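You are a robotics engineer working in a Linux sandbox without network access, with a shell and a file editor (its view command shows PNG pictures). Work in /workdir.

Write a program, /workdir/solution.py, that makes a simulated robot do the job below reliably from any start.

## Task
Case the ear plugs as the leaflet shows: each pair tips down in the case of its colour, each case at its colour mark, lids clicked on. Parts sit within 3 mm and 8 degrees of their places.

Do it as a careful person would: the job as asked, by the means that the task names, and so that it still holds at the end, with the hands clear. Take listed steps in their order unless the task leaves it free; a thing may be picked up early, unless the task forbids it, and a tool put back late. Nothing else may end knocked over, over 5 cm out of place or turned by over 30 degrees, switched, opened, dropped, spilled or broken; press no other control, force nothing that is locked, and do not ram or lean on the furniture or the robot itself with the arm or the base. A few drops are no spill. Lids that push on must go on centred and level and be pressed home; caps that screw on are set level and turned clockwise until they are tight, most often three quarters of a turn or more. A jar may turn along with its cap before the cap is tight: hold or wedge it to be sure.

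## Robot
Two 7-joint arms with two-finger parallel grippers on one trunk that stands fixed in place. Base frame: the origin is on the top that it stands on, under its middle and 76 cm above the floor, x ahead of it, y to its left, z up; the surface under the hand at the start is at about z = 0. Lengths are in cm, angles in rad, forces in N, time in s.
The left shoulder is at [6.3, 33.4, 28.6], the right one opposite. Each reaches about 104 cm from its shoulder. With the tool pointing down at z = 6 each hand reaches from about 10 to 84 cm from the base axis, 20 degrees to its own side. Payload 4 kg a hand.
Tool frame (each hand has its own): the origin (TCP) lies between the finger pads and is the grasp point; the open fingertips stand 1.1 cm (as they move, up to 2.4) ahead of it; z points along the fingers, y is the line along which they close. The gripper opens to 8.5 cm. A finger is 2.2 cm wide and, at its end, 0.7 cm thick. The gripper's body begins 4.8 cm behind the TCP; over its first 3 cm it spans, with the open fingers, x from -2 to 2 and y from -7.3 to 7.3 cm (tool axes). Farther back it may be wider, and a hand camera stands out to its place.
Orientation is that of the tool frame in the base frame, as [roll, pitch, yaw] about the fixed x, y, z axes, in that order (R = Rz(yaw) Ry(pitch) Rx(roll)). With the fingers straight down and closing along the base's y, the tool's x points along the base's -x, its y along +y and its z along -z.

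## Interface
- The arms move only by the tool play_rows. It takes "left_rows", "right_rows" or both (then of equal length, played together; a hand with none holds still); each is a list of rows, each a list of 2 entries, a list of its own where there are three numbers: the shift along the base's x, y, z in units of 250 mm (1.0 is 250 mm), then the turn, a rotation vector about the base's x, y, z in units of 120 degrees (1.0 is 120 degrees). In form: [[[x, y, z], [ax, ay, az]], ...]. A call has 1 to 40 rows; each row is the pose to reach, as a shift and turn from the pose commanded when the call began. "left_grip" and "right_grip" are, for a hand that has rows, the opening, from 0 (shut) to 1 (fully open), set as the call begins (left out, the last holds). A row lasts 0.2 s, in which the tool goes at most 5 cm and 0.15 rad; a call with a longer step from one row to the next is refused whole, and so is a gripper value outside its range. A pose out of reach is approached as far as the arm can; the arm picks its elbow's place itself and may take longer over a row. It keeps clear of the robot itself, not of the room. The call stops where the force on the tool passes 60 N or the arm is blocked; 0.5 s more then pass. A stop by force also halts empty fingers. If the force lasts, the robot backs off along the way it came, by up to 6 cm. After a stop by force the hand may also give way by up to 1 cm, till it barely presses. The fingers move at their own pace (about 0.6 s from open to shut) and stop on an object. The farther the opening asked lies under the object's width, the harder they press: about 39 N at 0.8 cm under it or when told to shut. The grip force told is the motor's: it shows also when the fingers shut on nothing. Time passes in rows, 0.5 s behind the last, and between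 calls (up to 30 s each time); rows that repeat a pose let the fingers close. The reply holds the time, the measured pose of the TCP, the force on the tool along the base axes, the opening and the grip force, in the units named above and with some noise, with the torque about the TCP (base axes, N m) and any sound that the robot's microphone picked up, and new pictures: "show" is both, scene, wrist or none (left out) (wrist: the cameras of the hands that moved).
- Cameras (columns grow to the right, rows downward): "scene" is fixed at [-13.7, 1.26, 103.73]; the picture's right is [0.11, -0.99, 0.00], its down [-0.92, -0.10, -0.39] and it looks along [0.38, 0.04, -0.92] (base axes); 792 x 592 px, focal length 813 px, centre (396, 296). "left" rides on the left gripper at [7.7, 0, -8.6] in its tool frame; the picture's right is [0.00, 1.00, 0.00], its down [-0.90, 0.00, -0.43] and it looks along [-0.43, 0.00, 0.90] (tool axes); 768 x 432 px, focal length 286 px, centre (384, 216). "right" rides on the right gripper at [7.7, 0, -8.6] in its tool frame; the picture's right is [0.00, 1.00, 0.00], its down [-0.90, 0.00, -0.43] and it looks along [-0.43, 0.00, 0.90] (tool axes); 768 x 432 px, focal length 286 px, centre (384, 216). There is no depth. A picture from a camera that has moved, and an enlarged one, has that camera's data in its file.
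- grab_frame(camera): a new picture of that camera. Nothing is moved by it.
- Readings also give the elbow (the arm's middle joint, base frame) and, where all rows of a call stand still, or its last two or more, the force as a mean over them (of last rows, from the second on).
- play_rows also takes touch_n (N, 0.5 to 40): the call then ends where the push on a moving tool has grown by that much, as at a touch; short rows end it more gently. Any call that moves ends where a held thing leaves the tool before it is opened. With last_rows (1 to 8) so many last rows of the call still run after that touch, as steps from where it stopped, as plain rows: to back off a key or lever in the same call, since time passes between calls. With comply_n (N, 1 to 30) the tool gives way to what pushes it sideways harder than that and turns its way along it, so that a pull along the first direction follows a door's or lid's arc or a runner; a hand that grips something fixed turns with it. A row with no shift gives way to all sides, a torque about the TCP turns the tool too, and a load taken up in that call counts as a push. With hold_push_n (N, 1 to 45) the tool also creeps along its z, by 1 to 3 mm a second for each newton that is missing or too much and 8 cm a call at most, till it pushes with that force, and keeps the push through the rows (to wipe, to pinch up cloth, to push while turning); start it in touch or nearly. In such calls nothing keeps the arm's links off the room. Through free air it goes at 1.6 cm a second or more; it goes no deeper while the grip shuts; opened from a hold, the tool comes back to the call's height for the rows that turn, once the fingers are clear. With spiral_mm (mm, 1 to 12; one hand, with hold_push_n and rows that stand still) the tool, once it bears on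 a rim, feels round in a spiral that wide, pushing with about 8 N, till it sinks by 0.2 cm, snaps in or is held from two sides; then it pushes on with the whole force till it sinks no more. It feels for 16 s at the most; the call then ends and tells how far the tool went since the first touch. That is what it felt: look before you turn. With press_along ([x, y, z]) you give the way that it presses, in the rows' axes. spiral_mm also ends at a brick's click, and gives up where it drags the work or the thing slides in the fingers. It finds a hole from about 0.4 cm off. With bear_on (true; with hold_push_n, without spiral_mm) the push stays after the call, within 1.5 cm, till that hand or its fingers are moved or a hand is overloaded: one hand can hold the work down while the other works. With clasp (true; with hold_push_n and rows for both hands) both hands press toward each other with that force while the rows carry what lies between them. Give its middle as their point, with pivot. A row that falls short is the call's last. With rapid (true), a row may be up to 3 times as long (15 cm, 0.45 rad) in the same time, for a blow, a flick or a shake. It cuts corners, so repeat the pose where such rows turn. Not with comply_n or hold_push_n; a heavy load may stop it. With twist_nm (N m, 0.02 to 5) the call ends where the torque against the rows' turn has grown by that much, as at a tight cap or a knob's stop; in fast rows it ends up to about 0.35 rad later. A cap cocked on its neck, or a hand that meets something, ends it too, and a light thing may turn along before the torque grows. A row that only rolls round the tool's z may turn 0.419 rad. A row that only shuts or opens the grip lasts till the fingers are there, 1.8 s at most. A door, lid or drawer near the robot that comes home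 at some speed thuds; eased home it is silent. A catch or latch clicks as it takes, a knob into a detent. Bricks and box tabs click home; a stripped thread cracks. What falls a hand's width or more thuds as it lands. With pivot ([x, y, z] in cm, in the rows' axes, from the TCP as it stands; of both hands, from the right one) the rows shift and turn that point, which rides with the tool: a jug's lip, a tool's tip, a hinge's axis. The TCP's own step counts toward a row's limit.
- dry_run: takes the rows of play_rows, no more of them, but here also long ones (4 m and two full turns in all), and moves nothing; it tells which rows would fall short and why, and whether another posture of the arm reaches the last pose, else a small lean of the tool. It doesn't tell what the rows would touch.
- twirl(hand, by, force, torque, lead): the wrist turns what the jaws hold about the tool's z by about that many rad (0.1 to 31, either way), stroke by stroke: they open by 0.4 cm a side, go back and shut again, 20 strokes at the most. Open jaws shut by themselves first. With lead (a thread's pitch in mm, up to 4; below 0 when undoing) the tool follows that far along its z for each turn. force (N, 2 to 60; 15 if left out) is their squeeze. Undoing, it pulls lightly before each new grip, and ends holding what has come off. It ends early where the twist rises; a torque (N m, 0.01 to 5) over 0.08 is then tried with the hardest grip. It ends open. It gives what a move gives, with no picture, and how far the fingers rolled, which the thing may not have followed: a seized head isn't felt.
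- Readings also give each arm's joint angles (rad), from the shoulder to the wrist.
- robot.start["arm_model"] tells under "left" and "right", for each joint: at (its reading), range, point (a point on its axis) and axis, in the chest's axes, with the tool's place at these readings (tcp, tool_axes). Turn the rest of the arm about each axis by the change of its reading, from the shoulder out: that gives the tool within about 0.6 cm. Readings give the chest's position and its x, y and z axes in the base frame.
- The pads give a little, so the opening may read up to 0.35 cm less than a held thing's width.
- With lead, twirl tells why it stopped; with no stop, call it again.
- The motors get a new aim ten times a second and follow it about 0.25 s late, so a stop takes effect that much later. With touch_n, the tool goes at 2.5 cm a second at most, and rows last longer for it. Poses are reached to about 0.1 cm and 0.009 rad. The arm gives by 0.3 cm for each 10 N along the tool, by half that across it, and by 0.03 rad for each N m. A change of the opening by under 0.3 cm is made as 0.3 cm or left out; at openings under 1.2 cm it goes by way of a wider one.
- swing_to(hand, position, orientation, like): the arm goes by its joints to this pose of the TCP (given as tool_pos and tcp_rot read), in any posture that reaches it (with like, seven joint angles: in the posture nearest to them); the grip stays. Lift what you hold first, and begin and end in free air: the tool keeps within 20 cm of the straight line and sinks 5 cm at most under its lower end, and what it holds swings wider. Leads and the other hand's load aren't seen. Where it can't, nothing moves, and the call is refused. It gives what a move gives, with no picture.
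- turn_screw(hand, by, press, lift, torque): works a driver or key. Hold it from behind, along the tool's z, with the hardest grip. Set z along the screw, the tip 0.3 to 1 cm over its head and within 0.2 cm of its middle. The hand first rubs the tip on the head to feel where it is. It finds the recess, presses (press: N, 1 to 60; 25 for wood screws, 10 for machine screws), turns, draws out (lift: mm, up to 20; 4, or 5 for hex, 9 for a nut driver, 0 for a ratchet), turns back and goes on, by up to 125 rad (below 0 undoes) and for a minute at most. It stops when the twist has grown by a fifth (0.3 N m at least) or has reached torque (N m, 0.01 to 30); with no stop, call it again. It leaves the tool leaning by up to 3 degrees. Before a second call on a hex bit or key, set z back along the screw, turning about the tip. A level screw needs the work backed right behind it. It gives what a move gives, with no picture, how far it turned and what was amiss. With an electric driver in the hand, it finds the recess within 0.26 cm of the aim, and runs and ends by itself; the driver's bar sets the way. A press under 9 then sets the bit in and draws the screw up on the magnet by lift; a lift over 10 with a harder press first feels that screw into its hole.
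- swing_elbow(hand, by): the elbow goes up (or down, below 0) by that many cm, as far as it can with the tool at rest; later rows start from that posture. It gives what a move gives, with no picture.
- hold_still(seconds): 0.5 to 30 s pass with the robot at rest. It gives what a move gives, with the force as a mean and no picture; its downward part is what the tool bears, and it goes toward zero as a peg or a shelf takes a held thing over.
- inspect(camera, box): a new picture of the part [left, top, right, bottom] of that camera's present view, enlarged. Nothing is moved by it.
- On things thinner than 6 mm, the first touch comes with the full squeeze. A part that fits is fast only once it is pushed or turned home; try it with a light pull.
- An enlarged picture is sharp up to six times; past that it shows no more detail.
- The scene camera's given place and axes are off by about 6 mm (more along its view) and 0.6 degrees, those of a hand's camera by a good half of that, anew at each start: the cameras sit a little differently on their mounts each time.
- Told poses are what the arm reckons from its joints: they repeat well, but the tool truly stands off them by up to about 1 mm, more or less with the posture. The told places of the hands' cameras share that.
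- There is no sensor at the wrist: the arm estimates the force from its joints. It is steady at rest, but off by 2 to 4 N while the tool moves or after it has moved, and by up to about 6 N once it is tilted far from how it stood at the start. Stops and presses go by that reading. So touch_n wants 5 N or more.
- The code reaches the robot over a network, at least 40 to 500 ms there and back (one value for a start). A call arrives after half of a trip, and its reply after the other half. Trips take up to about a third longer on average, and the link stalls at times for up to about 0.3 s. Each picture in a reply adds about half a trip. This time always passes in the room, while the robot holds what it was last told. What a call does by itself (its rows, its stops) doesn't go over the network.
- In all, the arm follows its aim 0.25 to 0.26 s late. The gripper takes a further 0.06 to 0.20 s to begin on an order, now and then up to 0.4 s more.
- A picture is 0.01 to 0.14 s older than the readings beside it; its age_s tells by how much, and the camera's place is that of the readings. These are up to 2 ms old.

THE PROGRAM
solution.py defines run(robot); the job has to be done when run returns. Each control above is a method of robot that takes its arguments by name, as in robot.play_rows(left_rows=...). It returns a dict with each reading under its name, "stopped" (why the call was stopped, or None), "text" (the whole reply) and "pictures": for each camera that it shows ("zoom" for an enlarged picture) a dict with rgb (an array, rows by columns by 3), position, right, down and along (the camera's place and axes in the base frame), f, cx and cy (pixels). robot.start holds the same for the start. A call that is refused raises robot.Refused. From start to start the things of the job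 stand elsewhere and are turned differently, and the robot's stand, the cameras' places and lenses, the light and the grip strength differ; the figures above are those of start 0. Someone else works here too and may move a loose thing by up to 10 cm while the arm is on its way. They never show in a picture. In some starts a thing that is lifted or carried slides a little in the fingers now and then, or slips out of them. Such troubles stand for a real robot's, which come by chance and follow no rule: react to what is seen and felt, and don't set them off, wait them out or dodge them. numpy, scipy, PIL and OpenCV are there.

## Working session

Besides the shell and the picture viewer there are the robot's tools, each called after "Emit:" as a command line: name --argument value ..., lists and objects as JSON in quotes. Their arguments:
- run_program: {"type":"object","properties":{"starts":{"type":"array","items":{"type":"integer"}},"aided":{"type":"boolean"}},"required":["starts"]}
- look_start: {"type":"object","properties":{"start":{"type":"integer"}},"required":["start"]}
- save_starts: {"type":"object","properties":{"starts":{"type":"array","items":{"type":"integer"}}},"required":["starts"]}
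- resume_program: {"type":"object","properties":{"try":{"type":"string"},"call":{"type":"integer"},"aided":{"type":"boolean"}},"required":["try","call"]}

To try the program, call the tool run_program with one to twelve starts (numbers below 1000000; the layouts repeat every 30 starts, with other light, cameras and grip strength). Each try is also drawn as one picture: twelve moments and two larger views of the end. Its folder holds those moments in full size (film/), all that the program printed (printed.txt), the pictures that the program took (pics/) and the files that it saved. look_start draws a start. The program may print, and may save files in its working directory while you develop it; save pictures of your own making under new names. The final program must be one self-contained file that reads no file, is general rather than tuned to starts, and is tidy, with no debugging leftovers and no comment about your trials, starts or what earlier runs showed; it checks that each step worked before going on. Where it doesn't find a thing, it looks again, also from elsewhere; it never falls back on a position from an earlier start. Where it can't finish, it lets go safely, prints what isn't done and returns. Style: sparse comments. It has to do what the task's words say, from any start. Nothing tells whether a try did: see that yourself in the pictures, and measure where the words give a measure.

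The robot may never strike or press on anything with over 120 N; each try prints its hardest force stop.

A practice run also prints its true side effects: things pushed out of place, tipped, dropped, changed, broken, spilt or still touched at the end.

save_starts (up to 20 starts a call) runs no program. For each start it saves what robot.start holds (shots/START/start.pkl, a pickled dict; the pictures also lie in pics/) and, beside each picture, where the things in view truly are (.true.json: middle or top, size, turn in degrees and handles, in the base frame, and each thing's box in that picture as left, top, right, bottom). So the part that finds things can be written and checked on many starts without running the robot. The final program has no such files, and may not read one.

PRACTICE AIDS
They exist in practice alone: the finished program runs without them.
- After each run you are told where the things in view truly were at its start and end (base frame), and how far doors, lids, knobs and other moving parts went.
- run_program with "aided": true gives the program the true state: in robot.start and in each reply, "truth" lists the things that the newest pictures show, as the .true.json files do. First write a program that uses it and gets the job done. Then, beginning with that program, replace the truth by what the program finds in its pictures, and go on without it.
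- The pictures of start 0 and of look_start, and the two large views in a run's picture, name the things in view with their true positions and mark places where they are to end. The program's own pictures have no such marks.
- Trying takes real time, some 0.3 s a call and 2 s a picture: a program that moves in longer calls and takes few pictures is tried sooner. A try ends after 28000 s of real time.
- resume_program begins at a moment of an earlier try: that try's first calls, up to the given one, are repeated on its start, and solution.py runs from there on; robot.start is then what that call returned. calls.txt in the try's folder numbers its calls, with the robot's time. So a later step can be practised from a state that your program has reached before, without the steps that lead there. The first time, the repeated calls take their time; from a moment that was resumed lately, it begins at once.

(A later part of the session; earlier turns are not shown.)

```bash
cd /workdir && cat src/g_job.py
```

```text
# ---------------------------------------------------------------- the job

@dataclass(eq=False)
class Step:
    """One part to put in its place. The place is given in the stand's frame."""
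    kind: str
    colour: str
    case: str
    place: np.ndarray
    done: bool = False

    @property
    def name(self):
        return f"{self.colour} {self.kind}"


class Job:
    def __init__(self, robot):
        self.arms = [Arm(robot, "right"), Arm(robot, "left")]
        self.arm = self.stand = self.board = self.leaflet = None
        self.steps, self.loose, self.failures, self.taken = [], [], [], []
        self.held = self.held_pose = self.held_width = None
        self.stands = {}
        self.surveys = {arm: 0 for arm in self.arms}
        self.last_seen = {}

    # ---- what stands where

    def placed(self):
        return [Thing(step.kind, step.colour, self.stand @ step.place) for step in self.steps if step.done]

    def columns(self, top):
        return [pose((*arm.shoulder[:2], 0)) @ B for arm in self.arms for B in drum(4.8, (0, top))]

    def obstacles(self, spared=None, margin=0.12, gone=()):
        """Everything the hand must keep off. What lies beyond the board's surroundings counts as taken."""
        boxes = [box((-99, 199), (-199, 199), (-9, 0)), *grown(self.columns(34) + [MAST], 0.3)]
        if self.board is not None:
            beyond = self.board @ BEYOND
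            boxes += [*(beyond if spared is None else beyond[gaps(spared.boxes, beyond) > 1]),
                      *self.board @ np.array(BOARD.boxes), self.stand @ STAND.boxes[0]]
            boxes += [B for thing in self.loose + self.placed() if thing not in (spared, *gone) for B in thing.boxes]
        if self.leaflet is not None:
            boxes += [*grown(self.leaflet @ LEAFLET.boxes[0], 0.4)]
        return grown(boxes, margin)

    # ---- getting about

    def load(self):
        """Boxes of the held thing in the tool frame, also where it would be if it slid down."""
        if self.held is None:
            return np.zeros((0, 4, 4))
        slid = shifted(self.held_pose, -0.7 * self.arm.pose[2, :3])
        return np.array([T @ B for T in (self.held_pose, slid) for B in self.held.shape.boxes])

    def ways_out(self, T, body, level):
        """Lists of poses that lead from a pose to the air over the stand, where the hand may straighten up."""
        x, y = self.stand[:2, 3]

        def straight(S):
            S = pose(S[:3, 3], tool_axes(self.arm.split(T)[3]))
            return shifted(S, Z * (level - lowest(S @ body)))

        ways = [[T], [T, straight(T)]]
        for span in (10, 99):
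            over = pose((x, np.clip(T[1, 3], y - span, y + span), T[2, 3]), T[:3, :3])
            ways += [[T, over], [T, over, straight(over)]]
        return ways

    def route(self, target, opening=None, spared=None):
        """The shortest of some free ways to a pose, if need be through the air over the stand; or None."""
        arm, obstacles = self.arm, self.obstacles(spared)
        body = np.concatenate([gripper(arm.opening), gripper(opening or arm.opening), self.load()])
        routes = []
        for level in (7.5, 11, 16) if self.held is None else (4.2, 4.9, 5.6, 6.8, 7.5, 11, 16):
            ends = [shifted(T, Z * max(0, level - lowest(T @ body))) for T in (arm.aim, target)]
            for out, back in itertools.product(*(self.ways_out(T, body, level) for T in ends)):
                route = [*out, *back[::-1], target]
                routes.append((3 * level + len(route) + norm(np.diff([T[:3, 3] for T in route], axis=0)).sum(), route))

        def free(route):
            way = arm.path(route, 2.0)[len(arm.path(route[:1], 2.0)):]
            wanted = np.minimum(0.6, gaps([T @ body for T in (route[0], target)], obstacles) - 0.05)
            return (all(arm.strain(T) < 1.25 for T in way[::3])
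                    and (gaps([T @ body for T in way], obstacles) > wanted).all())

        clear = filter(free, (route for _, route in sorted(routes, key=lambda r: r[0])))
        return next((route for route in itertools.islice(clear, 30) if arm.reaches(*route)), None)

    def travel(self, target, opening=None, spared=None, offsets=()):
        """Goes to a pose in free air; given offsets, to the one beside it that leaves most room, if any will do."""
        arm, obstacles = self.arm, self.obstacles(spared)
        body = np.concatenate([gripper(arm.opening), self.load()])
        beside = [(min(1.5, gaps(T @ body, obstacles).min()), T) for T in map(partial(shifted, target), offsets)]
        beside = (T for room, T in sorted(beside, key=lambda option: -option[0])
                  if room > 0.5 and arm.strain(T) < 0.9 and arm.reaches(shifted(arm.aim, Z * 5), T))
        for T in itertools.chain(beside, [target]):
            route = self.route(T, opening, spared)
            if route is not None:
                return arm.move(*route, step=4.0 if self.held is None else 3.0, opening=opening)
        raise Failed("there is no free way")

    def over_stand(self, x, y, z, heading, lean=0):
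        return pose((self.stand[0, 3] + x, self.stand[1, 3] + y, z), tool_axes(rad(heading), rad(lean)))

    def use(self, arm):
        """Makes this arm the one at work, with the other parked."""
        if arm is not self.arm:
            self.put_arm_away()
            arm.unpark(self.stand[:3, 3])
            self.arm = arm
            arm.move(self.over_stand(1, 0, 30, 90 * arm.side))
        if arm not in self.stands:
            self.calibrate()
        self.stand = self.stands[arm]

    def put_arm_away(self):
        if not self.arm.parked:
            self.travel(self.over_stand(1, 0, 24, 90 * self.arm.side), FULL_OPENING)
            self.arm.park()

    # ---- looking

    def find_stand(self):
        arm = self.arm
        for x, y in ((27, 0), (27, -12), (27, 12), (34, 0), (22, 0)):
            high = pose((x, y, max(24, arm.aim[2, 3])), tool_axes(arm.side * np.pi / 2, rad(10)))
            arm.move(shifted(arm.aim, Z * (high[2, 3] - arm.aim[2, 3])), high, opening=FULL_OPENING)
            arm.move(shifted(high, Z * (24 - high[2, 3])))
            (stand,), score = spot_stand([arm.look()], Chart((8, 52), (-38, 38)), rad(np.arange(-24, 25, 3)))
            if score > 0.55:
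                self.stand = stand
                return
        raise Failed("the stand isn't in sight")

    def calibrate(self):
        arm, home = self.arm, 90 * self.arm.side
        for height in (9.5, 11.5, 13):
            views = []
            for x, y, z, heading, lean in ((6, 8, 23, -home, 0), (0, -4, height, -home, 0), (1, 0, height + 3, 180, 0),
                                           (0, -6, height, home, 0), (2, 5, height, home, 0),
                                           (-3, 13, 16, home, 25), (6, -9, 16, home, 25)):
                T = self.over_stand(x, y * arm.side, z, heading, lean)
                if arm.reaches(T):
                    arm.move(T, opening=FULL_OPENING)
                    views.append(arm.look().without([B for thing in self.placed() for B in thing.boxes], 0.5))
            stand, score = calibrate(arm, self.stand, views)
            if score > 0.6:
                self.stand = self.stands[arm] = stand
                arm.calibrated = True
                return views
            arm.mount = arm.mount if arm.calibrated else np.eye(4)
            self.find_stand()
        raise Failed("the hand's camera doesn't make out the stand")

    def list_steps(self, views):
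        """The leaflet's order: cases, then the pairs of plugs, then the lids. The marks tell the places."""
        strength = np.zeros((4, 4))
        for view, (k, y) in itertools.product(views, enumerate(PLACES)):
            rgb, seen = view.sample(view.project([apply(self.stand, [(MARK_X, y + d, 0) for d in (-1, 0, 1)])]))
            strength[k, :3] += [np.sum(cue(rgb, colour) * seen) for colour in COLOURS[:3]]
        order = max(itertools.permutations(range(4)), key=lambda order: strength[order, range(4)].sum())
        seats = {colour: pose((POCKET_X, PLACES[k], -POCKET_DEPTH), turn(Z * np.pi / 2))
                 for colour, k in zip(COLOURS, order)}
        self.steps = [Step("case", c, c, seats[c]) for c in COLOURS]
        self.steps += [Step("plug", c, c, seats[c] @ pose((x, 0, PLUG_SEAT))) for c in COLOURS for x in (HOLE_X, -HOLE_X)]
        self.steps += [Step("lid", "clear", c, seats[c] @ pose(Z * LID_SEAT)) for c in COLOURS]

    def survey(self, arm):
        """Looks over the half of the bench across from this arm, from other places each time."""
        self.use(arm)
        turn_no, views = self.surveys[arm], []
        self.surveys[arm] += 1
        for k in range(-2, 6):
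            T = self.over_stand(-3 if (k + turn_no) % 2 else 7, -arm.side * (7.5 * k - 2 + 3 * (turn_no % 3)),
                                (16, 18, 14)[turn_no % 3], 90 * arm.side, 25)
            if arm.strain(T) < 1 and arm.reaches(T):
                arm.move(T) if views else self.travel(T, FULL_OPENING)
                views.append(arm.look())
        if self.board is None:
            self.board = fit(BOARD, self.stand @ pose((3.2, 0, BOARD_TOP - STAND_TOP)), views, "any", (1, 0.6, 0.3), FLAT)[0]
        if self.leaflet is None:
            self.leaflet = find_leaflet(self.stand, views)
        self.take_stock(views, np.sort(self.stand[1, 3] + arm.side * np.array([14, -52])))

    def take_stock(self, views, span):
        chart = Chart((7, self.stand[0, 3] + 27), span)
        screens = self.columns(18) + ([] if self.leaflet is None else [self.leaflet @ LEAFLET.boxes[0]])
        over_stand = chart.covered([self.stand @ STAND.boxes[0]], 1)
        over_racks = chart.covered(self.board @ np.array(BOARD.boxes[1:]), 0.5)
        floors = [(0, ~chart.covered(screens, 0.2)), (2.2, over_stand | over_racks), (3.9, over_stand)]
        views = [view.without(screens, 0.3) for view in views]
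        marks = {step.colour: [self.stand @ box((MARK_X - 0.45, MARK_X + 0.45), step.place[1, 3] + np.array([-2.5, 2.5]),
                                               (-0.01, 0.01))] for step in self.steps[:4]}
        found, placed = [], self.placed()
        for kind, colour in dict.fromkeys((step.kind, step.colour) for step in self.steps):
            count = self.wanted(f"{colour} {kind}")
            if count:
                lost = f"{colour} {kind}" in self.last_seen
                alike = (colour,) if kind != "lid" else ("white", "clear")
                known = [B for thing in found + placed if thing.colour in alike for B in thing.boxes]
                if kind != "case":
                    known += marks.get(colour, marks["white"] if lost else [self.stand @ STAND.boxes[0]])
                found += search(kind, colour, count, chart, [view.without(known, 0.25) for view in views],
                                floors if lost else floors[:1], lost)
        for thing in self.loose:
            showing = [view for view in views if view.shows(thing.centre)]
            if all(norm(thing.centre - other.centre) > 1.2 for other in found) and (
                    len(showing) < 2 or thing.score > 0.6 and measure(thing, showing).score > 0.5):
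                found.append(thing)
        self.loose = []
        for thing in sorted(found, key=lambda thing: -thing.score):
            doubled = thing.score < 0.6 and any(gaps(thing.boxes, other.boxes).min() < -0.2 for other in self.loose)
            if not doubled and sum(other.name == thing.name for other in self.loose) < self.wanted(thing.name):
                self.loose.append(thing)

    def wanted(self, name):
        return sum(step.name == name and not step.done for step in self.steps)

    def candidates(self, step):
        """The loose things that would do for a step. Looks for them while some are unaccounted for."""
        def known(least):
            return [thing for thing in self.loose if thing.name == step.name and thing.score > least]

        hint = self.last_seen.get(step.name)
        order = sorted(self.arms, key=lambda arm: self.surveys[arm] if hint is None
                       else arm.side * (hint[1] - self.stand[1, 3]))
        for k, arm in enumerate(order * 3):
            if (len(known(0.5)) >= self.wanted(step.name) if k < 2 else known(0.6 if k < 4 else 0)):
                break
            self.survey(arm)
        if not known(0):
            raise Missing(f"no {step.name} is in sight")
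        return known(0.6) or known(0)

    def lose(self, thing, why):
        self.last_seen[thing.name] = thing.centre
        self.loose = [other for other in self.loose if other is not thing]
        raise Failed(f"the {thing.name} {why}")

    # ---- choosing a way

    def seat_goals(self, step, grasp):
        if not grasp.seats:
            return []
        seat = self.stand @ step.place
        if step.kind != "plug":
            return [(seat @ pose(R=turn(Z * a)), 0) for a in (0, np.pi)]
        pads = lowest(grasp.pose @ fingers(grasp.width)[:2])
        drop = max(0.25, 2.05 - pads)
        closing = np.arctan2(grasp.pose[1, 1], grasp.pose[0, 1])
        return [(seat @ pose(Z * drop, turn(Z * (a - closing))), drop + 0.5 * abs(np.cos(a)))
                for a in rad((90, 270, 45, 135, 225, 315, 0, 180)) if drop < 1.15]

    def spare_goals(self, thing, spots, grasp):
        """Poses on a free spot of the board, the thing turned a quarter toward upright if it had tumbled."""
        up, closing = thing.pose[2, :3], grasp.pose[:3, 1]
        if thing.kind == "plug":
            ups = [] if grasp.seats and thing.tilt > rad(45) else [up]
        else:
            ups = [Z] if up[2] > -0.7 else [np.cross(closing, Z), np.cross(Z, closing)]
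            ups = [np.round(up)] if abs(closing[2]) > 0.9 else ups
        goals = []
        for up, spot, a in itertools.product(ups, spots, rad((0, 90, 180, 270))):
            R = turn(swing(unit(up), Z))
            T = resting_at(spot, thing.shape, pose(R=turn(Z * (a - heading_of(R @ grasp.pose[:3, :3]))) @ R))
            tilt = angle(T[:3, :3] @ grasp.pose[:3, 2], -Z)
            if tilt < rad(62) and abs(up @ closing) < 0.2:
                goals.append((T, (tilt / rad(50)) ** 2 + (abs(up[0]) + 2 * abs(T[0, 2])) * (thing.kind != "plug")))
        return goals

    def free_spots(self, thing):
        obstacles = np.array([*self.obstacles(thing), *self.taken])
        spots = [apply(self.board, (x, y, 0)) for x in (-7, -3, 1, 5) for y in range(-30, 31, 3)
                 if any(count and arm.side * y <= 0 for arm, count in self.surveys.items())]
        room = [gaps(pose(spot) @ box((-2.5, 2.5), (-2.5, 2.5), (FAR, FAR + 1)), obstacles).min() for spot in spots]
        return [spots[k] for k in np.argsort(np.round(np.negative(room), 1) + 0.01 * norm(spots - self.stand[:3, 3]))[:3]]

    def reluctance(self, arm, pick):
        """The cost of changing arms, and of trying again much the same as has failed."""
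        changes = [inv(pick) @ plan.pick for plan in self.failures if plan.arm is arm]
< truncated lines 284-308 >
...he best plan that an arm can carry out, and whether it ends in the step's place."""
        things, seat = self.candidates(step), Thing(step.kind, step.colour, self.stand @ step.place)
        things = [thing for thing in self.loose if gaps(thing.boxes, seat.boxes).min() < 0.4] or things

        def tasks():
            for direct in (not aside_first, aside_first):
                yield [thing for thing in things if thing.name == step.name or not direct], direct
            yield from (([other], False) for thing in things for other in self.in_the_way(thing))

        for movers, direct in tasks():
            stand, known = self.stand, {}
            options = [plan for thing in movers for plan in self.options(thing, step if direct else None)]
            options.sort(key=lambda plan: plan.cost - 2 * plan.thing.score)
            for arm in dict.fromkeys(plan.arm for plan in options):
                own = (plan for plan in options if plan.arm is arm and (direct or self.leads_on(plan, known)))
                out_of_reach = []
                for plan in itertools.islice((plan for plan in own if id(plan.grasp) not in out_of_reach), 20):
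                    self.use(arm)
                    rise = shifted(arm.aim, Z * 5)
                    pick, place = ([backed_off(T, by) for by in (7, 0, 7)] for T in (plan.pick, plan.goal @ plan.grasp.pose))
                    if not (arm.reaches(rise, *pick) and self.route(pick[0], plan.opening, plan.thing)):
                        out_of_reach.append(id(plan.grasp))
                    elif arm.reaches(rise, *pick, *place):
                        plan.goal = self.stand @ inv(stand) @ plan.goal
                        return plan, direct
        things[0].score, self.last_seen[things[0].name] = 0.45, things[0].centre
        raise Failed(f"the {things[0].name} can't be got at")

    # ---- handling

    def line_up(self, plan):
        """Hovers over the thing and measures it from there; false if the plan no longer fits."""
        arm, thing = self.arm, plan.thing
        aside = 3.5 * unit(np.cross(plan.pick[:3, 1], Z))
        self.travel(backed_off(plan.pick, 7), plan.opening, thing, (aside, -aside))
        views = [arm.look(thing.centre, 9)]
        if thing.score < 0.6 and measure(thing, views).score < 0.6:
            self.lose(thing, "isn't where it seemed to be")
        arm.move(backed_off(plan.pick, HOVER))
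        views.append(arm.look(thing.centre, 8))
        seen = measure(thing, views)
        if agreement(thing.shape, seen.pose, views[1:], thing.colour) < 0.3:
            self.lose(thing, "isn't where it was")
        planned = plan.pick
        thing.pose, thing.score = seen.pose, seen.score
        change = inv(planned) @ plan.pick
        return (norm(change[:3, 3]) < 1.2 and norm(rotvec(change[:3, :3])) < rad(14)
                and crowding(plan.pick, plan.grasp.width, plan.opening, self.obstacles(thing, 0.03)) < np.inf
                and arm.reaches(backed_off(plan.pick, HOVER), plan.pick, shifted(plan.pick, Z * 5)))

    def take(self, plan):
        arm, thing, pick = self.arm, plan.thing, plan.pick
        arm.move(backed_off(pick, HOVER - 0.5))
        arm.attempt(backed_off(pick, 0.6), pick, step=0.45, touch_n=8)
        if norm(arm.pose[:3, 3] - pick[:3, 3]) < 0.3:
            arm.grip(0)
        least, most = (0.3, plan.opening - 0.3) if thing.kind == "plug" else plan.grasp.width + np.array([-0.45, 0.45])
        if not least < arm.opening < most:
            arm.grip(plan.opening)
            arm.move(backed_off(arm.aim, HOVER + 1), step=1.5)
            self.lose(thing, "wasn't caught")
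        self.loose.remove(thing)
        self.held, self.held_pose, self.held_width = thing, inv(plan.grasp.pose), arm.opening
        self.held_pose[[0, 2], 3] = (inv(arm.pose) @ thing.pose @ plan.grasp.twist)[[0, 2], 3]
        arm.move(shifted(arm.aim, Z * HOVER), step=1.5)

    def check_hold(self):
        """Measures how the thing sits between the fingers by now."""
        arm, thing = self.arm, self.held
        if not self.holding():
            raise Failed(f"the {thing.name} slipped out")
        T = arm.pose @ self.held_pose
        view = arm.look(apply(T, Z * thing.shape.middle), 5 if thing.kind == "plug" else 8)
        self.held_pose = inv(arm.pose) @ measure_held(thing, T, view)

    def check_stand(self):
        """Makes sure that the stand hasn't been moved, as far as it is in sight."""
        screens = [B for thing in self.placed() for B in thing.boxes] + list(self.arm.pose @ self.load())
        view = self.arm.look().without(screens, 0.2)
        if find_edges(STAND, self.stand, view, "any", 0.1)[4] > 0.25:
            stand, score = fit(STAND, self.stand, [view], "any", (0.35, 0.2, 0.12, 0.1), (1, 1, 1e-3, 1e-4, 1e-4, 0.01))
            if score < 0.4 or norm(stand[:3, 3] - self.stand[:3, 3]) > 0.3:
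                self.stands = {}
                raise Failed("the stand has moved")

    def holding(self):
        return self.held is not None and self.arm.opening > 0.35 * self.held_width

    def height_over(self, T):
        return (self.arm.pose @ self.held_pose - T)[2, 3]

    def lower(self, T, past):
        """Lowers the held thing to a pose and a little past it, feeling for a touch."""
        arm, place = self.arm, T @ inv(self.held_pose)
        arm.move(shifted(place, Z * HOVER), step=2.0)
        if arm.attempt(shifted(place, Z * 1.0), step=0.5, touch_n=8):
            arm.attempt(shifted(place, -Z * past), step=0.2, touch_n=8)

    def let_go(self):
        arm, thing = self.arm, self.held
        self.held = None
        arm.grip(arm.opening + 1)
        arm.move(shifted(arm.aim, Z * (HOVER + 0.5)), step=1.5)
        return thing

    def send_home(self, kind, goal, feel):
        """Lowers the held thing into its place, or so far that it will drop in; false if it doesn't get there."""
        arm = self.arm
        arm.clicked = False
        self.lower(goal, {"case": 0.15, "plug": 0.0, "lid": 0.1}[kind])
        if kind == "lid" and 0.2 < self.height_over(goal) < 0.8:
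            arm.press(15)
            if feel and self.height_over(goal) > 0.3:
                arm.feel_in(15)
                self.stands = {}
        return self.height_over(goal) < {"case": 1.2, "plug": 0.7, "lid": 0.3}[kind] or arm.clicked

    def press_lid(self, goal):
        """Presses a lid home with the shut fingertips, unless it stands too high. Gives by how much it does."""
        arm = self.arm
        touch = pose(apply(goal, Z * (2 * LID.middle + fingertip(0))), tool_axes(arm.split(arm.aim)[3]))
        arm.move(shifted(touch, Z * 1.5), step=2.0, opening=0)
        arm.attempt(shifted(touch, -Z * 0.6), step=0.2, touch_n=8)
        proud = (arm.pose - touch)[2, 3]
        if proud < 0.55:
            arm.press(32)
            if not arm.clicked:
                arm.press(45)
        proud = (arm.pose - touch)[2, 3]
        arm.move(shifted(touch, Z * 3), step=1.5)
        return proud

    def put_in(self, step, plan):
        arm = self.arm
        if step.kind == "plug" and arm.opening > WIDTH_OF_STEM + 0.13:
            raise Failed(f"the {step.name} isn't held by its stem")
        for attempt in range(3):
            self.travel(shifted(plan.goal @ inv(self.held_pose), Z * HOVER), offsets=(-7.7 * X, 5.5 * X))
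            self.check_hold()
            self.check_stand()
            if not self.send_home(step.kind, plan.goal, attempt > 0):
                on_stems = step.kind == "lid" and attempt > 0 and abs(self.height_over(plan.goal) - 1.7) < 0.3
                arm.move(shifted(arm.aim, Z * HOVER), step=1.5)
                if on_stems:
                    self.held_pose = turned_over(self.held_pose)
                    raise Failed("the lid seems to be upside down")
                continue
            thing = self.let_go()
            thing.pose = plan.goal
            if step.kind != "lid":
                step.done = self.sits(step)
                return step.done or self.lose(thing, "doesn't sit right")
            proud = self.press_lid(plan.goal)
            if proud < (0.3 if arm.clicked else 0.1):
                step.done = True
                return arm.clicked or print(f"The {step.case} lid is pressed down, but no click was heard.")
            thing.pose = shifted(plan.goal, Z * proud)
            self.loose.append(thing)
            arm.move(backed_off(plan.pick, HOVER + 1), opening=plan.opening)
            self.take(plan)
        self.stands = {}
        raise Failed(f"the {self.held.name} doesn't go home")

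    def sits(self, step, least=0.62):
        """Whether the camera sees a case or plug in its place. A case that has lodged is taken up again."""
        seat = self.stand @ step.place
        view = self.arm.look(apply(seat, Z * (STEM if step.kind == "plug" else CASE).middle), 7)
        if step.kind == "plug":
            slide = (0.3, 0.3, 1e-3, 1e-4, 1e-4, 1e-4)
            hole = fit(HOLE, seat, [view], "any", (0.4, 0.25, 0.15, 0.1), slide)[0]
            T, score = fit(STEM, hole, [view], "any", (0.25, 0.15, 0.1, 0.07), slide)
            return score > least and norm(T[:3, 3] - hole[:3, 3]) < 0.3
        case = Thing("case", step.colour, *fit(CASE_TOP, seat, [view], step.colour, (0.6, 0.4, 0.25, 0.15, 0.1, 0.07),
                                               (0.5, 0.5, 0.5, 0.2, 0.2, 0.05)))
        off = case.pose[:3, 3] - seat[:3, 3]
        if case.score > 0.55 and (case.tilt > rad(5) or off[2] > 0.35 or norm(off[:2]) > 0.42):
            inward = case.pose[:3, 2] if case.tilt > rad(7) else -off
            step.place = inv(self.stand) @ shifted(seat, 0.13 * unit(inward * (1, 1, 0)))
            self.loose.append(case)
            raise Failed(f"the {case.name} lodged on the pocket's rim")
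        return case.score > 0.55

    def sits_after_all(self, step):
        """Has a fresh look at the place of a case or plug that went missing close to it."""
        seat, hint = self.stand @ step.place, self.last_seen.get(step.name)
        if step.kind == "lid" or hint is None or norm(hint[:2] - seat[:2, 3]) > 4:
            return False
        if any(thing.name == step.name and norm(thing.centre[:2] - seat[:2, 3]) < 4 for thing in self.loose):
            return False
        self.stands = {}
        self.use(self.arm)
        poses = [pose(apply(self.stand @ step.place, Z * 8.5), tool_axes(rad(heading), rad(lean)))
                 for heading in (90 * self.arm.side, -90 * self.arm.side, 180) for lean in (0, 15)]
        self.travel(min(poses, key=self.arm.strain), 3.0)
        return self.sits(step, 0.73) or step.kind == "plug" and self.clear_hole(step)

    def clear_hole(self, step):
        """Shuts the fingers over a hole, since a plug that lies on a case of its own colour hardly shows."""
        arm, seat = self.arm, self.stand @ step.place
        T = min((pose(apply(seat, Z * (2.05 + fingertip(0))), tool_axes(rad(a))) for a in (90, 270)), key=arm.strain)
        self.travel(shifted(T, Z * HOVER), 4.5)
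        if arm.attempt(T, step=0.45, touch_n=8):
            arm.grip(0)
        if 0.3 < arm.opening < 4:
            self.held, self.held_width = Thing("plug", step.colour, seat, 0.55), arm.opening
            self.held_pose = inv(arm.pose) @ seat
        arm.move(shifted(T, Z * HOVER), step=1.5)
        if self.held is not None:
            raise Failed(f"the {step.name} lay askew on its case")

    def put_aside(self, goal):
        self.travel(shifted(goal @ inv(self.held_pose), Z * HOVER))
        self.check_hold()
        self.lower(goal, 0.15)
        if self.height_over(goal) > 1:
            self.arm.move(shifted(self.arm.aim, Z * HOVER), step=1.5)
            self.taken.append(pose(goal[:3, 3]) @ box((-2, 2), (-2, 2), (0, 2.5)))
            raise Failed("the spare spot is taken")
        thing = self.let_go()
        thing.pose = goal
        self.loose.append(tidied(thing))

    def recover(self):
        """Empties the hand, setting down what it holds, and raises it."""
        arm, thing = self.arm, self.held
        if self.holding():
            T = arm.pose @ self.held_pose
            for goal in [resting_at(spot, thing.shape, T) for spot in self.free_spots(thing)] + [thing.pose]:
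                with contextlib.suppress(Failed):
                    if self.holding():
                        self.put_aside(goal)
        if self.held is not None:
            if self.holding():
                arm.attempt(shifted(arm.aim, -Z * arm.aim[2, 3]), step=0.5, touch_n=7)
            self.last_seen[thing.name], self.held = arm.pose[:3, 3], None
            arm.grip(arm.opening + 1)
        if not arm.parked:
            up = shifted(arm.aim, Z * max(0, 12 - arm.aim[2, 3]))
            inward = np.cross(Z, unit(self.stand[:3, 3] - up[:3, 3]))
            leaning = (pose(up[:3, 3], turn(inward * a) @ up[:3, :3]) for a in (0, 0.15, 0.3, -0.15))
            arm.attempt(next(filter(arm.reaches, leaning), up), step=2.0)

    def carry_out(self, step):
        self.failures, mishap = [], False
        for attempt in range(12):
            plan = None
            try:
                step.done, mishap = mishap and self.sits_after_all(step), False
                if not step.done:
                    plan, direct = self.choose(step, aside_first=len(self.failures) > 1 and attempt % 4 == 3)
                    if self.line_up(plan):
                        self.take(plan)
                        self.put_in(step, plan) if direct else self.put_aside(plan.goal)
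            except Failed as failure:
                print(f"{step.case} {step.kind}: {failure}")
                mishap = plan is not None
                self.failures += [plan] if mishap else []
                self.recover()
                if isinstance(failure, Missing):
                    return
            if step.done:
                return

    def work(self):
        self.arms[1].park()
        self.find_stand()
        self.arm.fence = self.stand[1, 3] - 32  # farther right, its elbow would swing out over the desk
        self.list_steps(self.calibrate())
        self.survey(self.arm)
        for kind in SHAPES:
            for k, step in 2 * [(k, step) for k, step in enumerate(self.steps) if step.kind == kind]:
                due = all(other.done for other in self.steps[:k] if other.case == step.case and other.kind != kind)
                if due and not step.done:
                    self.carry_out(step)
            self.stands = {}
        self.put_arm_away()


def run(robot):
    job = Job(robot)
    try:
        job.work()
    except Exception as failure:
        print(f"Stopped: {failure}.")
            job.recover()
    undone = [f"{step.case} {step.kind}" for step in job.steps if not step.done]
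    print("Not done: " + (", ".join(undone) or "everything") if undone or not job.steps else "All done.")
```

```bash
cd /workdir && sed -n 280,312p src/g_job.py; cat src/x_debug.py; cat fs.py sm.py
```

```text
    def reluctance(self, arm, pick):
        """The cost of changing arms, and of trying again much the same as has failed."""
        changes = [inv(pick) @ plan.pick for plan in self.failures if plan.arm is arm]
        return 1.5 * (arm is not self.arm) + sum(norm(T[:3, 3]) < 3 and norm(rotvec(T[:3, :3])) < 0.5 for T in changes)

    def leads_on(self, plan, known):
        """Whether a plug that is put aside can be seated from there. One with its tip up will topple."""
        thing, key = plan.thing, tuple(plan.goal[:3, 2:].round(1).flat)
        if thing.kind == "plug" and thing.tilt < rad(105) and key not in known:
            step = next(step for step in self.steps if step.name == thing.name and not step.done)
            ways = plans(tidied(Thing(thing.kind, thing.colour, plan.goal)), partial(self.seat_goals, step),
                         self.obstacles(thing), self.arms, lambda *_: 0)
            known[key] = len({id(way.grasp) for way in ways}) > 3
        return known.get(key, True)

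    def options(self, thing, step=None, gone=()):
        """Plans that take a thing to a step's place or, with no step, to a spare spot."""
        goals = partial(self.seat_goals, step) if step else partial(self.spare_goals, thing, self.free_spots(thing))
        return plans(thing, goals, self.obstacles(thing, gone=gone), self.arms, self.reluctance)

    def in_the_way(self, thing):
        """The parts next to a thing, the nearest first, if it could be taken with them gone."""
        near = [other for other in self.loose if other is not thing and norm(other.centre - thing.centre) < 8]
        near.sort(key=lambda other: norm(other.centre - thing.centre))
        return near if near and self.options(thing, gone=near) else []

    def choose(self, step, aside_first):
        """The best plan that an arm can carry out, and whether it ends in the step's place."""
        things, seat = self.candidates(step), Thing(step.kind, step.colour, self.stand @ step.place)
        things = [thing for thing in self.loose if gaps(thing.boxes, seat.boxes).min() < 0.4] or things

        def tasks():


import pickle, sys, time, traceback
_run=run
MAXFAIL=16
FAULTS={'plug':0.4,'case':0.2,'lid':0.25}
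def run(robot):
    log=[]; out=open('out.txt','w'); st={'trace':[],'truth':[], 'calls':0,'t':0}
    NAMES={'case':'sample case','plug':'sample ear plug','lid':'sample case lid'}
    def pr(*a): print(f"[{st['calls']} {st['t']:.0f}s]",*a,file=out,flush=True)
    class Spy:
        start=robot.start; Refused=robot.Refused
        def __getattr__(s,n):
            def call(**k):
                r=getattr(robot,n)(**k); st['calls']+=1; st['t']=r.get('time',st['t']) or st['t']
                if n in('grab_frame','inspect'):
                    st['pic']=next(iter(r['pictures'].values())); st['truth']=r.get('truth') or []
                else:
                    extra=[l[:230] for l in r['text'].split('\n') if l and 'joints allow' not in l and 'stops so far' not in l and not l.startswith(('left_','right_','chest','time','truth','head'))]
                    if n=='play_rows' and st.get('job'): st['trace'].append((st['calls'],sys._getframe(3).f_code.co_name,sys._getframe(4).f_code.co_name,st['job'].arm and st['job'].arm.aim.copy(),{a:b for a,b in r.items() if a.endswith(('tool_pos','elbow'))},{a:b[-1] for a,b in k.items() if a.endswith('rows')},r['stopped']))
                    if n=='dry_run': extra=[l for l in extra if 'every row is in reach' not in l][:1]
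                    if extra: pr('    .',n,[r.get(h+'_contact_force') for h in('left','right') if h+'_rows' in k],extra)
                return r
            return call
    def tr(th):
        ts=[t for t in st['truth'] if t['name']==NAMES[th.kind]]
        s=f"{th.name} {th.centre.round(2)} tilt {np.degrees(th.tilt):.0f} sc {th.score:.2f}"
        if not ts: return s
        t=min(ts,key=lambda t:norm(th.centre-t['centre']))
        dy=(np.degrees(heading_of(th.pose))-t['yaw']+90)%180-90 if th.kind!='plug' else 0
        return s+f" | err {(th.centre-t['centre']).round(2)} ttilt {t['tilt']} dyaw {dy:.1f}"
    def wrap(o,n,after=None,before=None):
        f=getattr(o,n) if not isinstance(o,dict) else o[n]
        def g(*a,**k):
            if before: before(*a,**k)
            r=f(*a,**k)
            if after: after(r,*a,**k)
            return r
        setattr(o,n,g) if not isinstance(o,dict) else o.__setitem__(n,g)
    G=Job.work.__globals__
    def looked(v,arm,*a,**k):
        p=dict(st['pic']); f=sys._getframe(2)
        while f.f_code.co_name in('g','<listcomp>','<lambda>'): f=f.f_back
        job=st.get('job'); step=st.get('step')
        p.update(name=f.f_code.co_name,hand=arm.name,tool=arm.pose.copy(),opening=arm.opening,truth=st['truth'],call=st['calls'],mount=arm.mount.copy(),
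                 stand=None if job.stand is None else job.stand.copy(),step=step and (step.kind,step.colour,step.place),
                 held=job.held and (job.held.kind,job.held.colour,job.held_pose.copy()),thing=st.get('thing') and (st['thing'].kind,st['thing'].colour,st['thing'].pose.copy()),
                 placed=[(t.kind,t.colour,t.pose) for t in job.placed()],loose=[(t.kind,t.colour,t.pose.copy(),t.score) for t in job.loose],board=job.board,leaflet=job.leaflet)
        p['png']=cv2.imencode('.png',p.pop('rgb'))[1]; log.append(p); st.setdefault('alltruth',[]).extend(st['truth'])
    wrap(Arm,'look',looked)
    wrap(Job,'work',before=lambda job:st.update(job=job))
    wrap(Job,'carry_out',before=lambda job,s:(st.update(step=s),pr('==',s.case,s.kind)))
    wrap(Job,'line_up',before=lambda job,p:st.update(thing=p.thing),after=lambda r,*a:r or pr('  replan'))
    wrap(G,'calibrate',lambda r,arm,*a:pr('cal',arm.name,r[0][:3,3].round(2),round(r[1],2),arm.mount[:3,3].round(2),rotvec(arm.mount[:3,:3]).round(3)))
    def stock(r,job,*a):
        st['truth']=st.pop('alltruth',[])[::-1]
        pr('stock',' '.join(f'{t.colour[0]}{t.kind[0]}{t.score:.2f}' for t in job.loose), 'leaflet',None if job.leaflet is None else (job.leaflet-job.stand)[:2,3].round(1))
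    wrap(Job,'take_stock',stock)
    def chosen(r,job,s,**k):
        p=r[0]; a=p.arm.split(p.pick); b=p.arm.split(p.goal@p.grasp.pose)
        pr('  plan',p.arm.name,'direct' if r[1] else 'ASIDE',f'cost {p.cost:.1f} open {p.opening:.1f} at',p.thing.centre.round(1),f'head {np.degrees(a[3]):.0f}>{np.degrees(b[3]):.0f} lean {np.degrees(norm(a[4:])):.0f}>{np.degrees(norm(b[4:])):.0f}')
    wrap(Job,'choose',chosen)
    wrap(G,'measure',lambda r,*a:pr('  seen',tr(r)))
    def held(r,th,T,v):
        pr('  held',tr(Thing(th.kind,th.colour,r,agreement(th.shape,r,[v],th.colour))),'moved',(r-T)[:3,3].round(2),'w',v.arm.opening)
    wrap(G,'measure_held',held)
    wrap(Job,'lower',lambda r,job,T,past:pr(f'  lower short {job.height_over(T):.2f} off',(job.arm.pose@job.held_pose-T)[:2,3].round(2),'stand',job.stand[:2,3].round(2)))
    wrap(Job,'send_home',lambda r,job,k,T,a:pr(f'  home {r} {job.height_over(T):.2f} off',(job.arm.pose@job.held_pose-T)[:2,3].round(2)))
    wrap(Job,'press_lid',lambda r,job,T:pr(f'  pressed {job.arm.clicked} {r:.2f}'))
    wrap(Arm,'press',before=lambda arm,f:pr(f'  press {f} from z {arm.pose[2,3]:.2f}'))
    wrap(G,'fit',lambda r,*a,**k:st.update(fit=r))
    wrap(Job,'sits',lambda r,job,s,*a:pr('  sits',r,(st['fit'][0]-job.stand@s.place)[:2,3].round(2),tr(Thing(s.kind,s.colour,job.stand@s.place,st['fit'][1]))))
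    wrap(Job,'check_stand',lambda r,job:pr('  stand',(st['fit'][0]-job.stand)[:2,3].round(2) if norm((st['fit'][0]-job.stand)[:3,3])<1 else 'unseen',round(st['fit'][1],2)))
    def failed(job):
        pr('  FAIL',sys.exc_info()[1],'w',job.arm.opening); st['fails']=st.get('fails',0)+1
        if st['fails']>MAXFAIL: raise RuntimeError('too many failures')
    wrap(Job,'recover',before=failed)
    rng=np.random.default_rng(int(robot.start['pictures']['scene']['rgb'].sum())%100000)
    def fault(job,step,plan):
        if rng.random()<FAULTS[step.kind] and st.setdefault(step.kind,0)<(4 if step.kind=='plug' else 1):
            st[step.kind]+=1; arm=job.arm; u=rng.random()
            a,b=arm.aim[:3,3],(plan.goal@plan.grasp.pose)[:3,3]; p=a+(b-a)*min(1,1.15*rng.random()**.6)+np.r_[rng.normal(0,.5,2),0]
            if step.kind=='plug' and u<0.15 and arm.side>0: p=apply(job.board,(rng.uniform(-4.5,-1.5),rng.uniform(-31,-19),0))
            T=pose((p[0],p[1],max(a[2],b[2]+3)),arm.aim[:3,:3])
            try: job.travel(T)
            except Failed: return
            pr('  INJECT at',T[:3,3].round(1)); arm.grip(arm.opening+1); arm.move(shifted(arm.aim,Z*2.5)); arm.grip(0)
            raise Failed('injected')
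    wrap(Job,'put_in',before=fault)
    wrap(Arm,'grip',lambda r,arm,o:o==0 and pr('  shut',arm.opening,arm.reply[arm.name+'_contact_force']))
    work=Job.work
    def traced(job):
        try: work(job)
        except Exception as e:
            pr(traceback.format_exc()[-900:] if 'too many' not in str(e) else 'ABORT'); raise
    Job.work=traced
    t0=time.process_time()
    try: _run(Spy())
    except Exception as e: pr(traceback.format_exc()[-900:] if 'too many' not in str(e) else 'ABORT'); print('CRASH')
    finally:
        pr('cpu',round(time.process_time()-t0)); pickle.dump(log,open('log.pkl','wb')); pickle.dump(st['trace'],open('trace.pkl','wb'))
import sys,glob,re
for d in sorted(glob.glob(f'runs/{sys.argv[1]}_start*')):
    print('##',d[5:])
    last=None
    for l in open(d+'/out.txt'):
        l=l.rstrip()
        if 'injected' in l: continue
        if re.search(r'INJECT|FAIL|ASIDE|leant|passed its limit|Traceback|Error|ABORT|sits False|home False',l):
            l=re.sub(r' \d+s\] +',' ',l)[1:]; l=re.sub(r' head .*| \| err.*| cost \S+','',l); key=re.sub(r'^\d+ | w [\d.]+$','',l)
            if key!=last: print(l[:110])
            last=key
# sm.py RUNPREFIX: short summary of runs
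import sys,glob,re,numpy as np
for d in sorted(glob.glob(f'runs/{sys.argv[1]}*')):
    L=open(d+'/out.txt').read().split('\n'); print('##',d.split('/')[1],L[-2][:40]); step=''
    for l in L:
        m=re.match(r'\[(\d+) \d+s\] +(.*)',l)
        if not m:
            if l: print('     ',l[:150])
            continue
        c,t=m.groups(); show=False
        if t.startswith('=='): step=t[3:]; continue
        e=re.search(r'err \[(.*?)\]',t); e=np.array(e.group(1).split(),float) if e else np.zeros(3)
        sc=re.search(r'sc (\S+)',t); sc=float(sc.group(1)) if sc else 1
        if t.startswith(('FAIL','replan','ABORT','Trace')): show=True
        elif t.startswith('plan'): show='ASIDE' in t or float(re.search(r'cost (\S+)',t).group(1))>4
        elif t.startswith('seen'): show=abs(e).max()>.25 or sc<.7
        elif t.startswith('held'):
            mv=np.array(re.search(r'moved \[(.*?)\]',t).group(1).split(),float); show=abs(e[:2]).max()>.2 or abs(e[2])>.33 or abs(mv).max()>.27 or sc<(.3 if 'plug' in t else .65)
        elif t.startswith('lower'): show=float(t.split()[2])>(.5 if 'lid' in step else .65 if 'case' in step else .2)
        elif t.startswith('home'): show='False' in t or abs(np.array(re.search(r'\[(.*?)\]',t).group(1).split(),float)).max()>.2
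        elif t.startswith('sits'): show='False' in t or abs(e).max()>.25 or sc<(.8 if 'plug' in step else .55)
        elif t.startswith('stand'): show='unseen' not in t and (float(t.split()[-1])<.55 or abs(np.array(re.search(r'\[(.*?)\]',t).group(1).split(),float)).max()>.2)
        elif t.startswith('cal'): show=float(re.search(r'\] (\S+) \[',t).group(1))<.8
        elif t.startswith('.'): show='dry_run' not in t and not ('plug' not in step and ('as much as was asked' in t or 'it sank' in t or 'snap' in t))
        if show: print(f' {c} {step}:',re.sub(r'; the commanded.*|play_rows','',re.sub(r' +',' ',t)).replace('the force on the tool changed by as much as was asked','touch')[:170])
```

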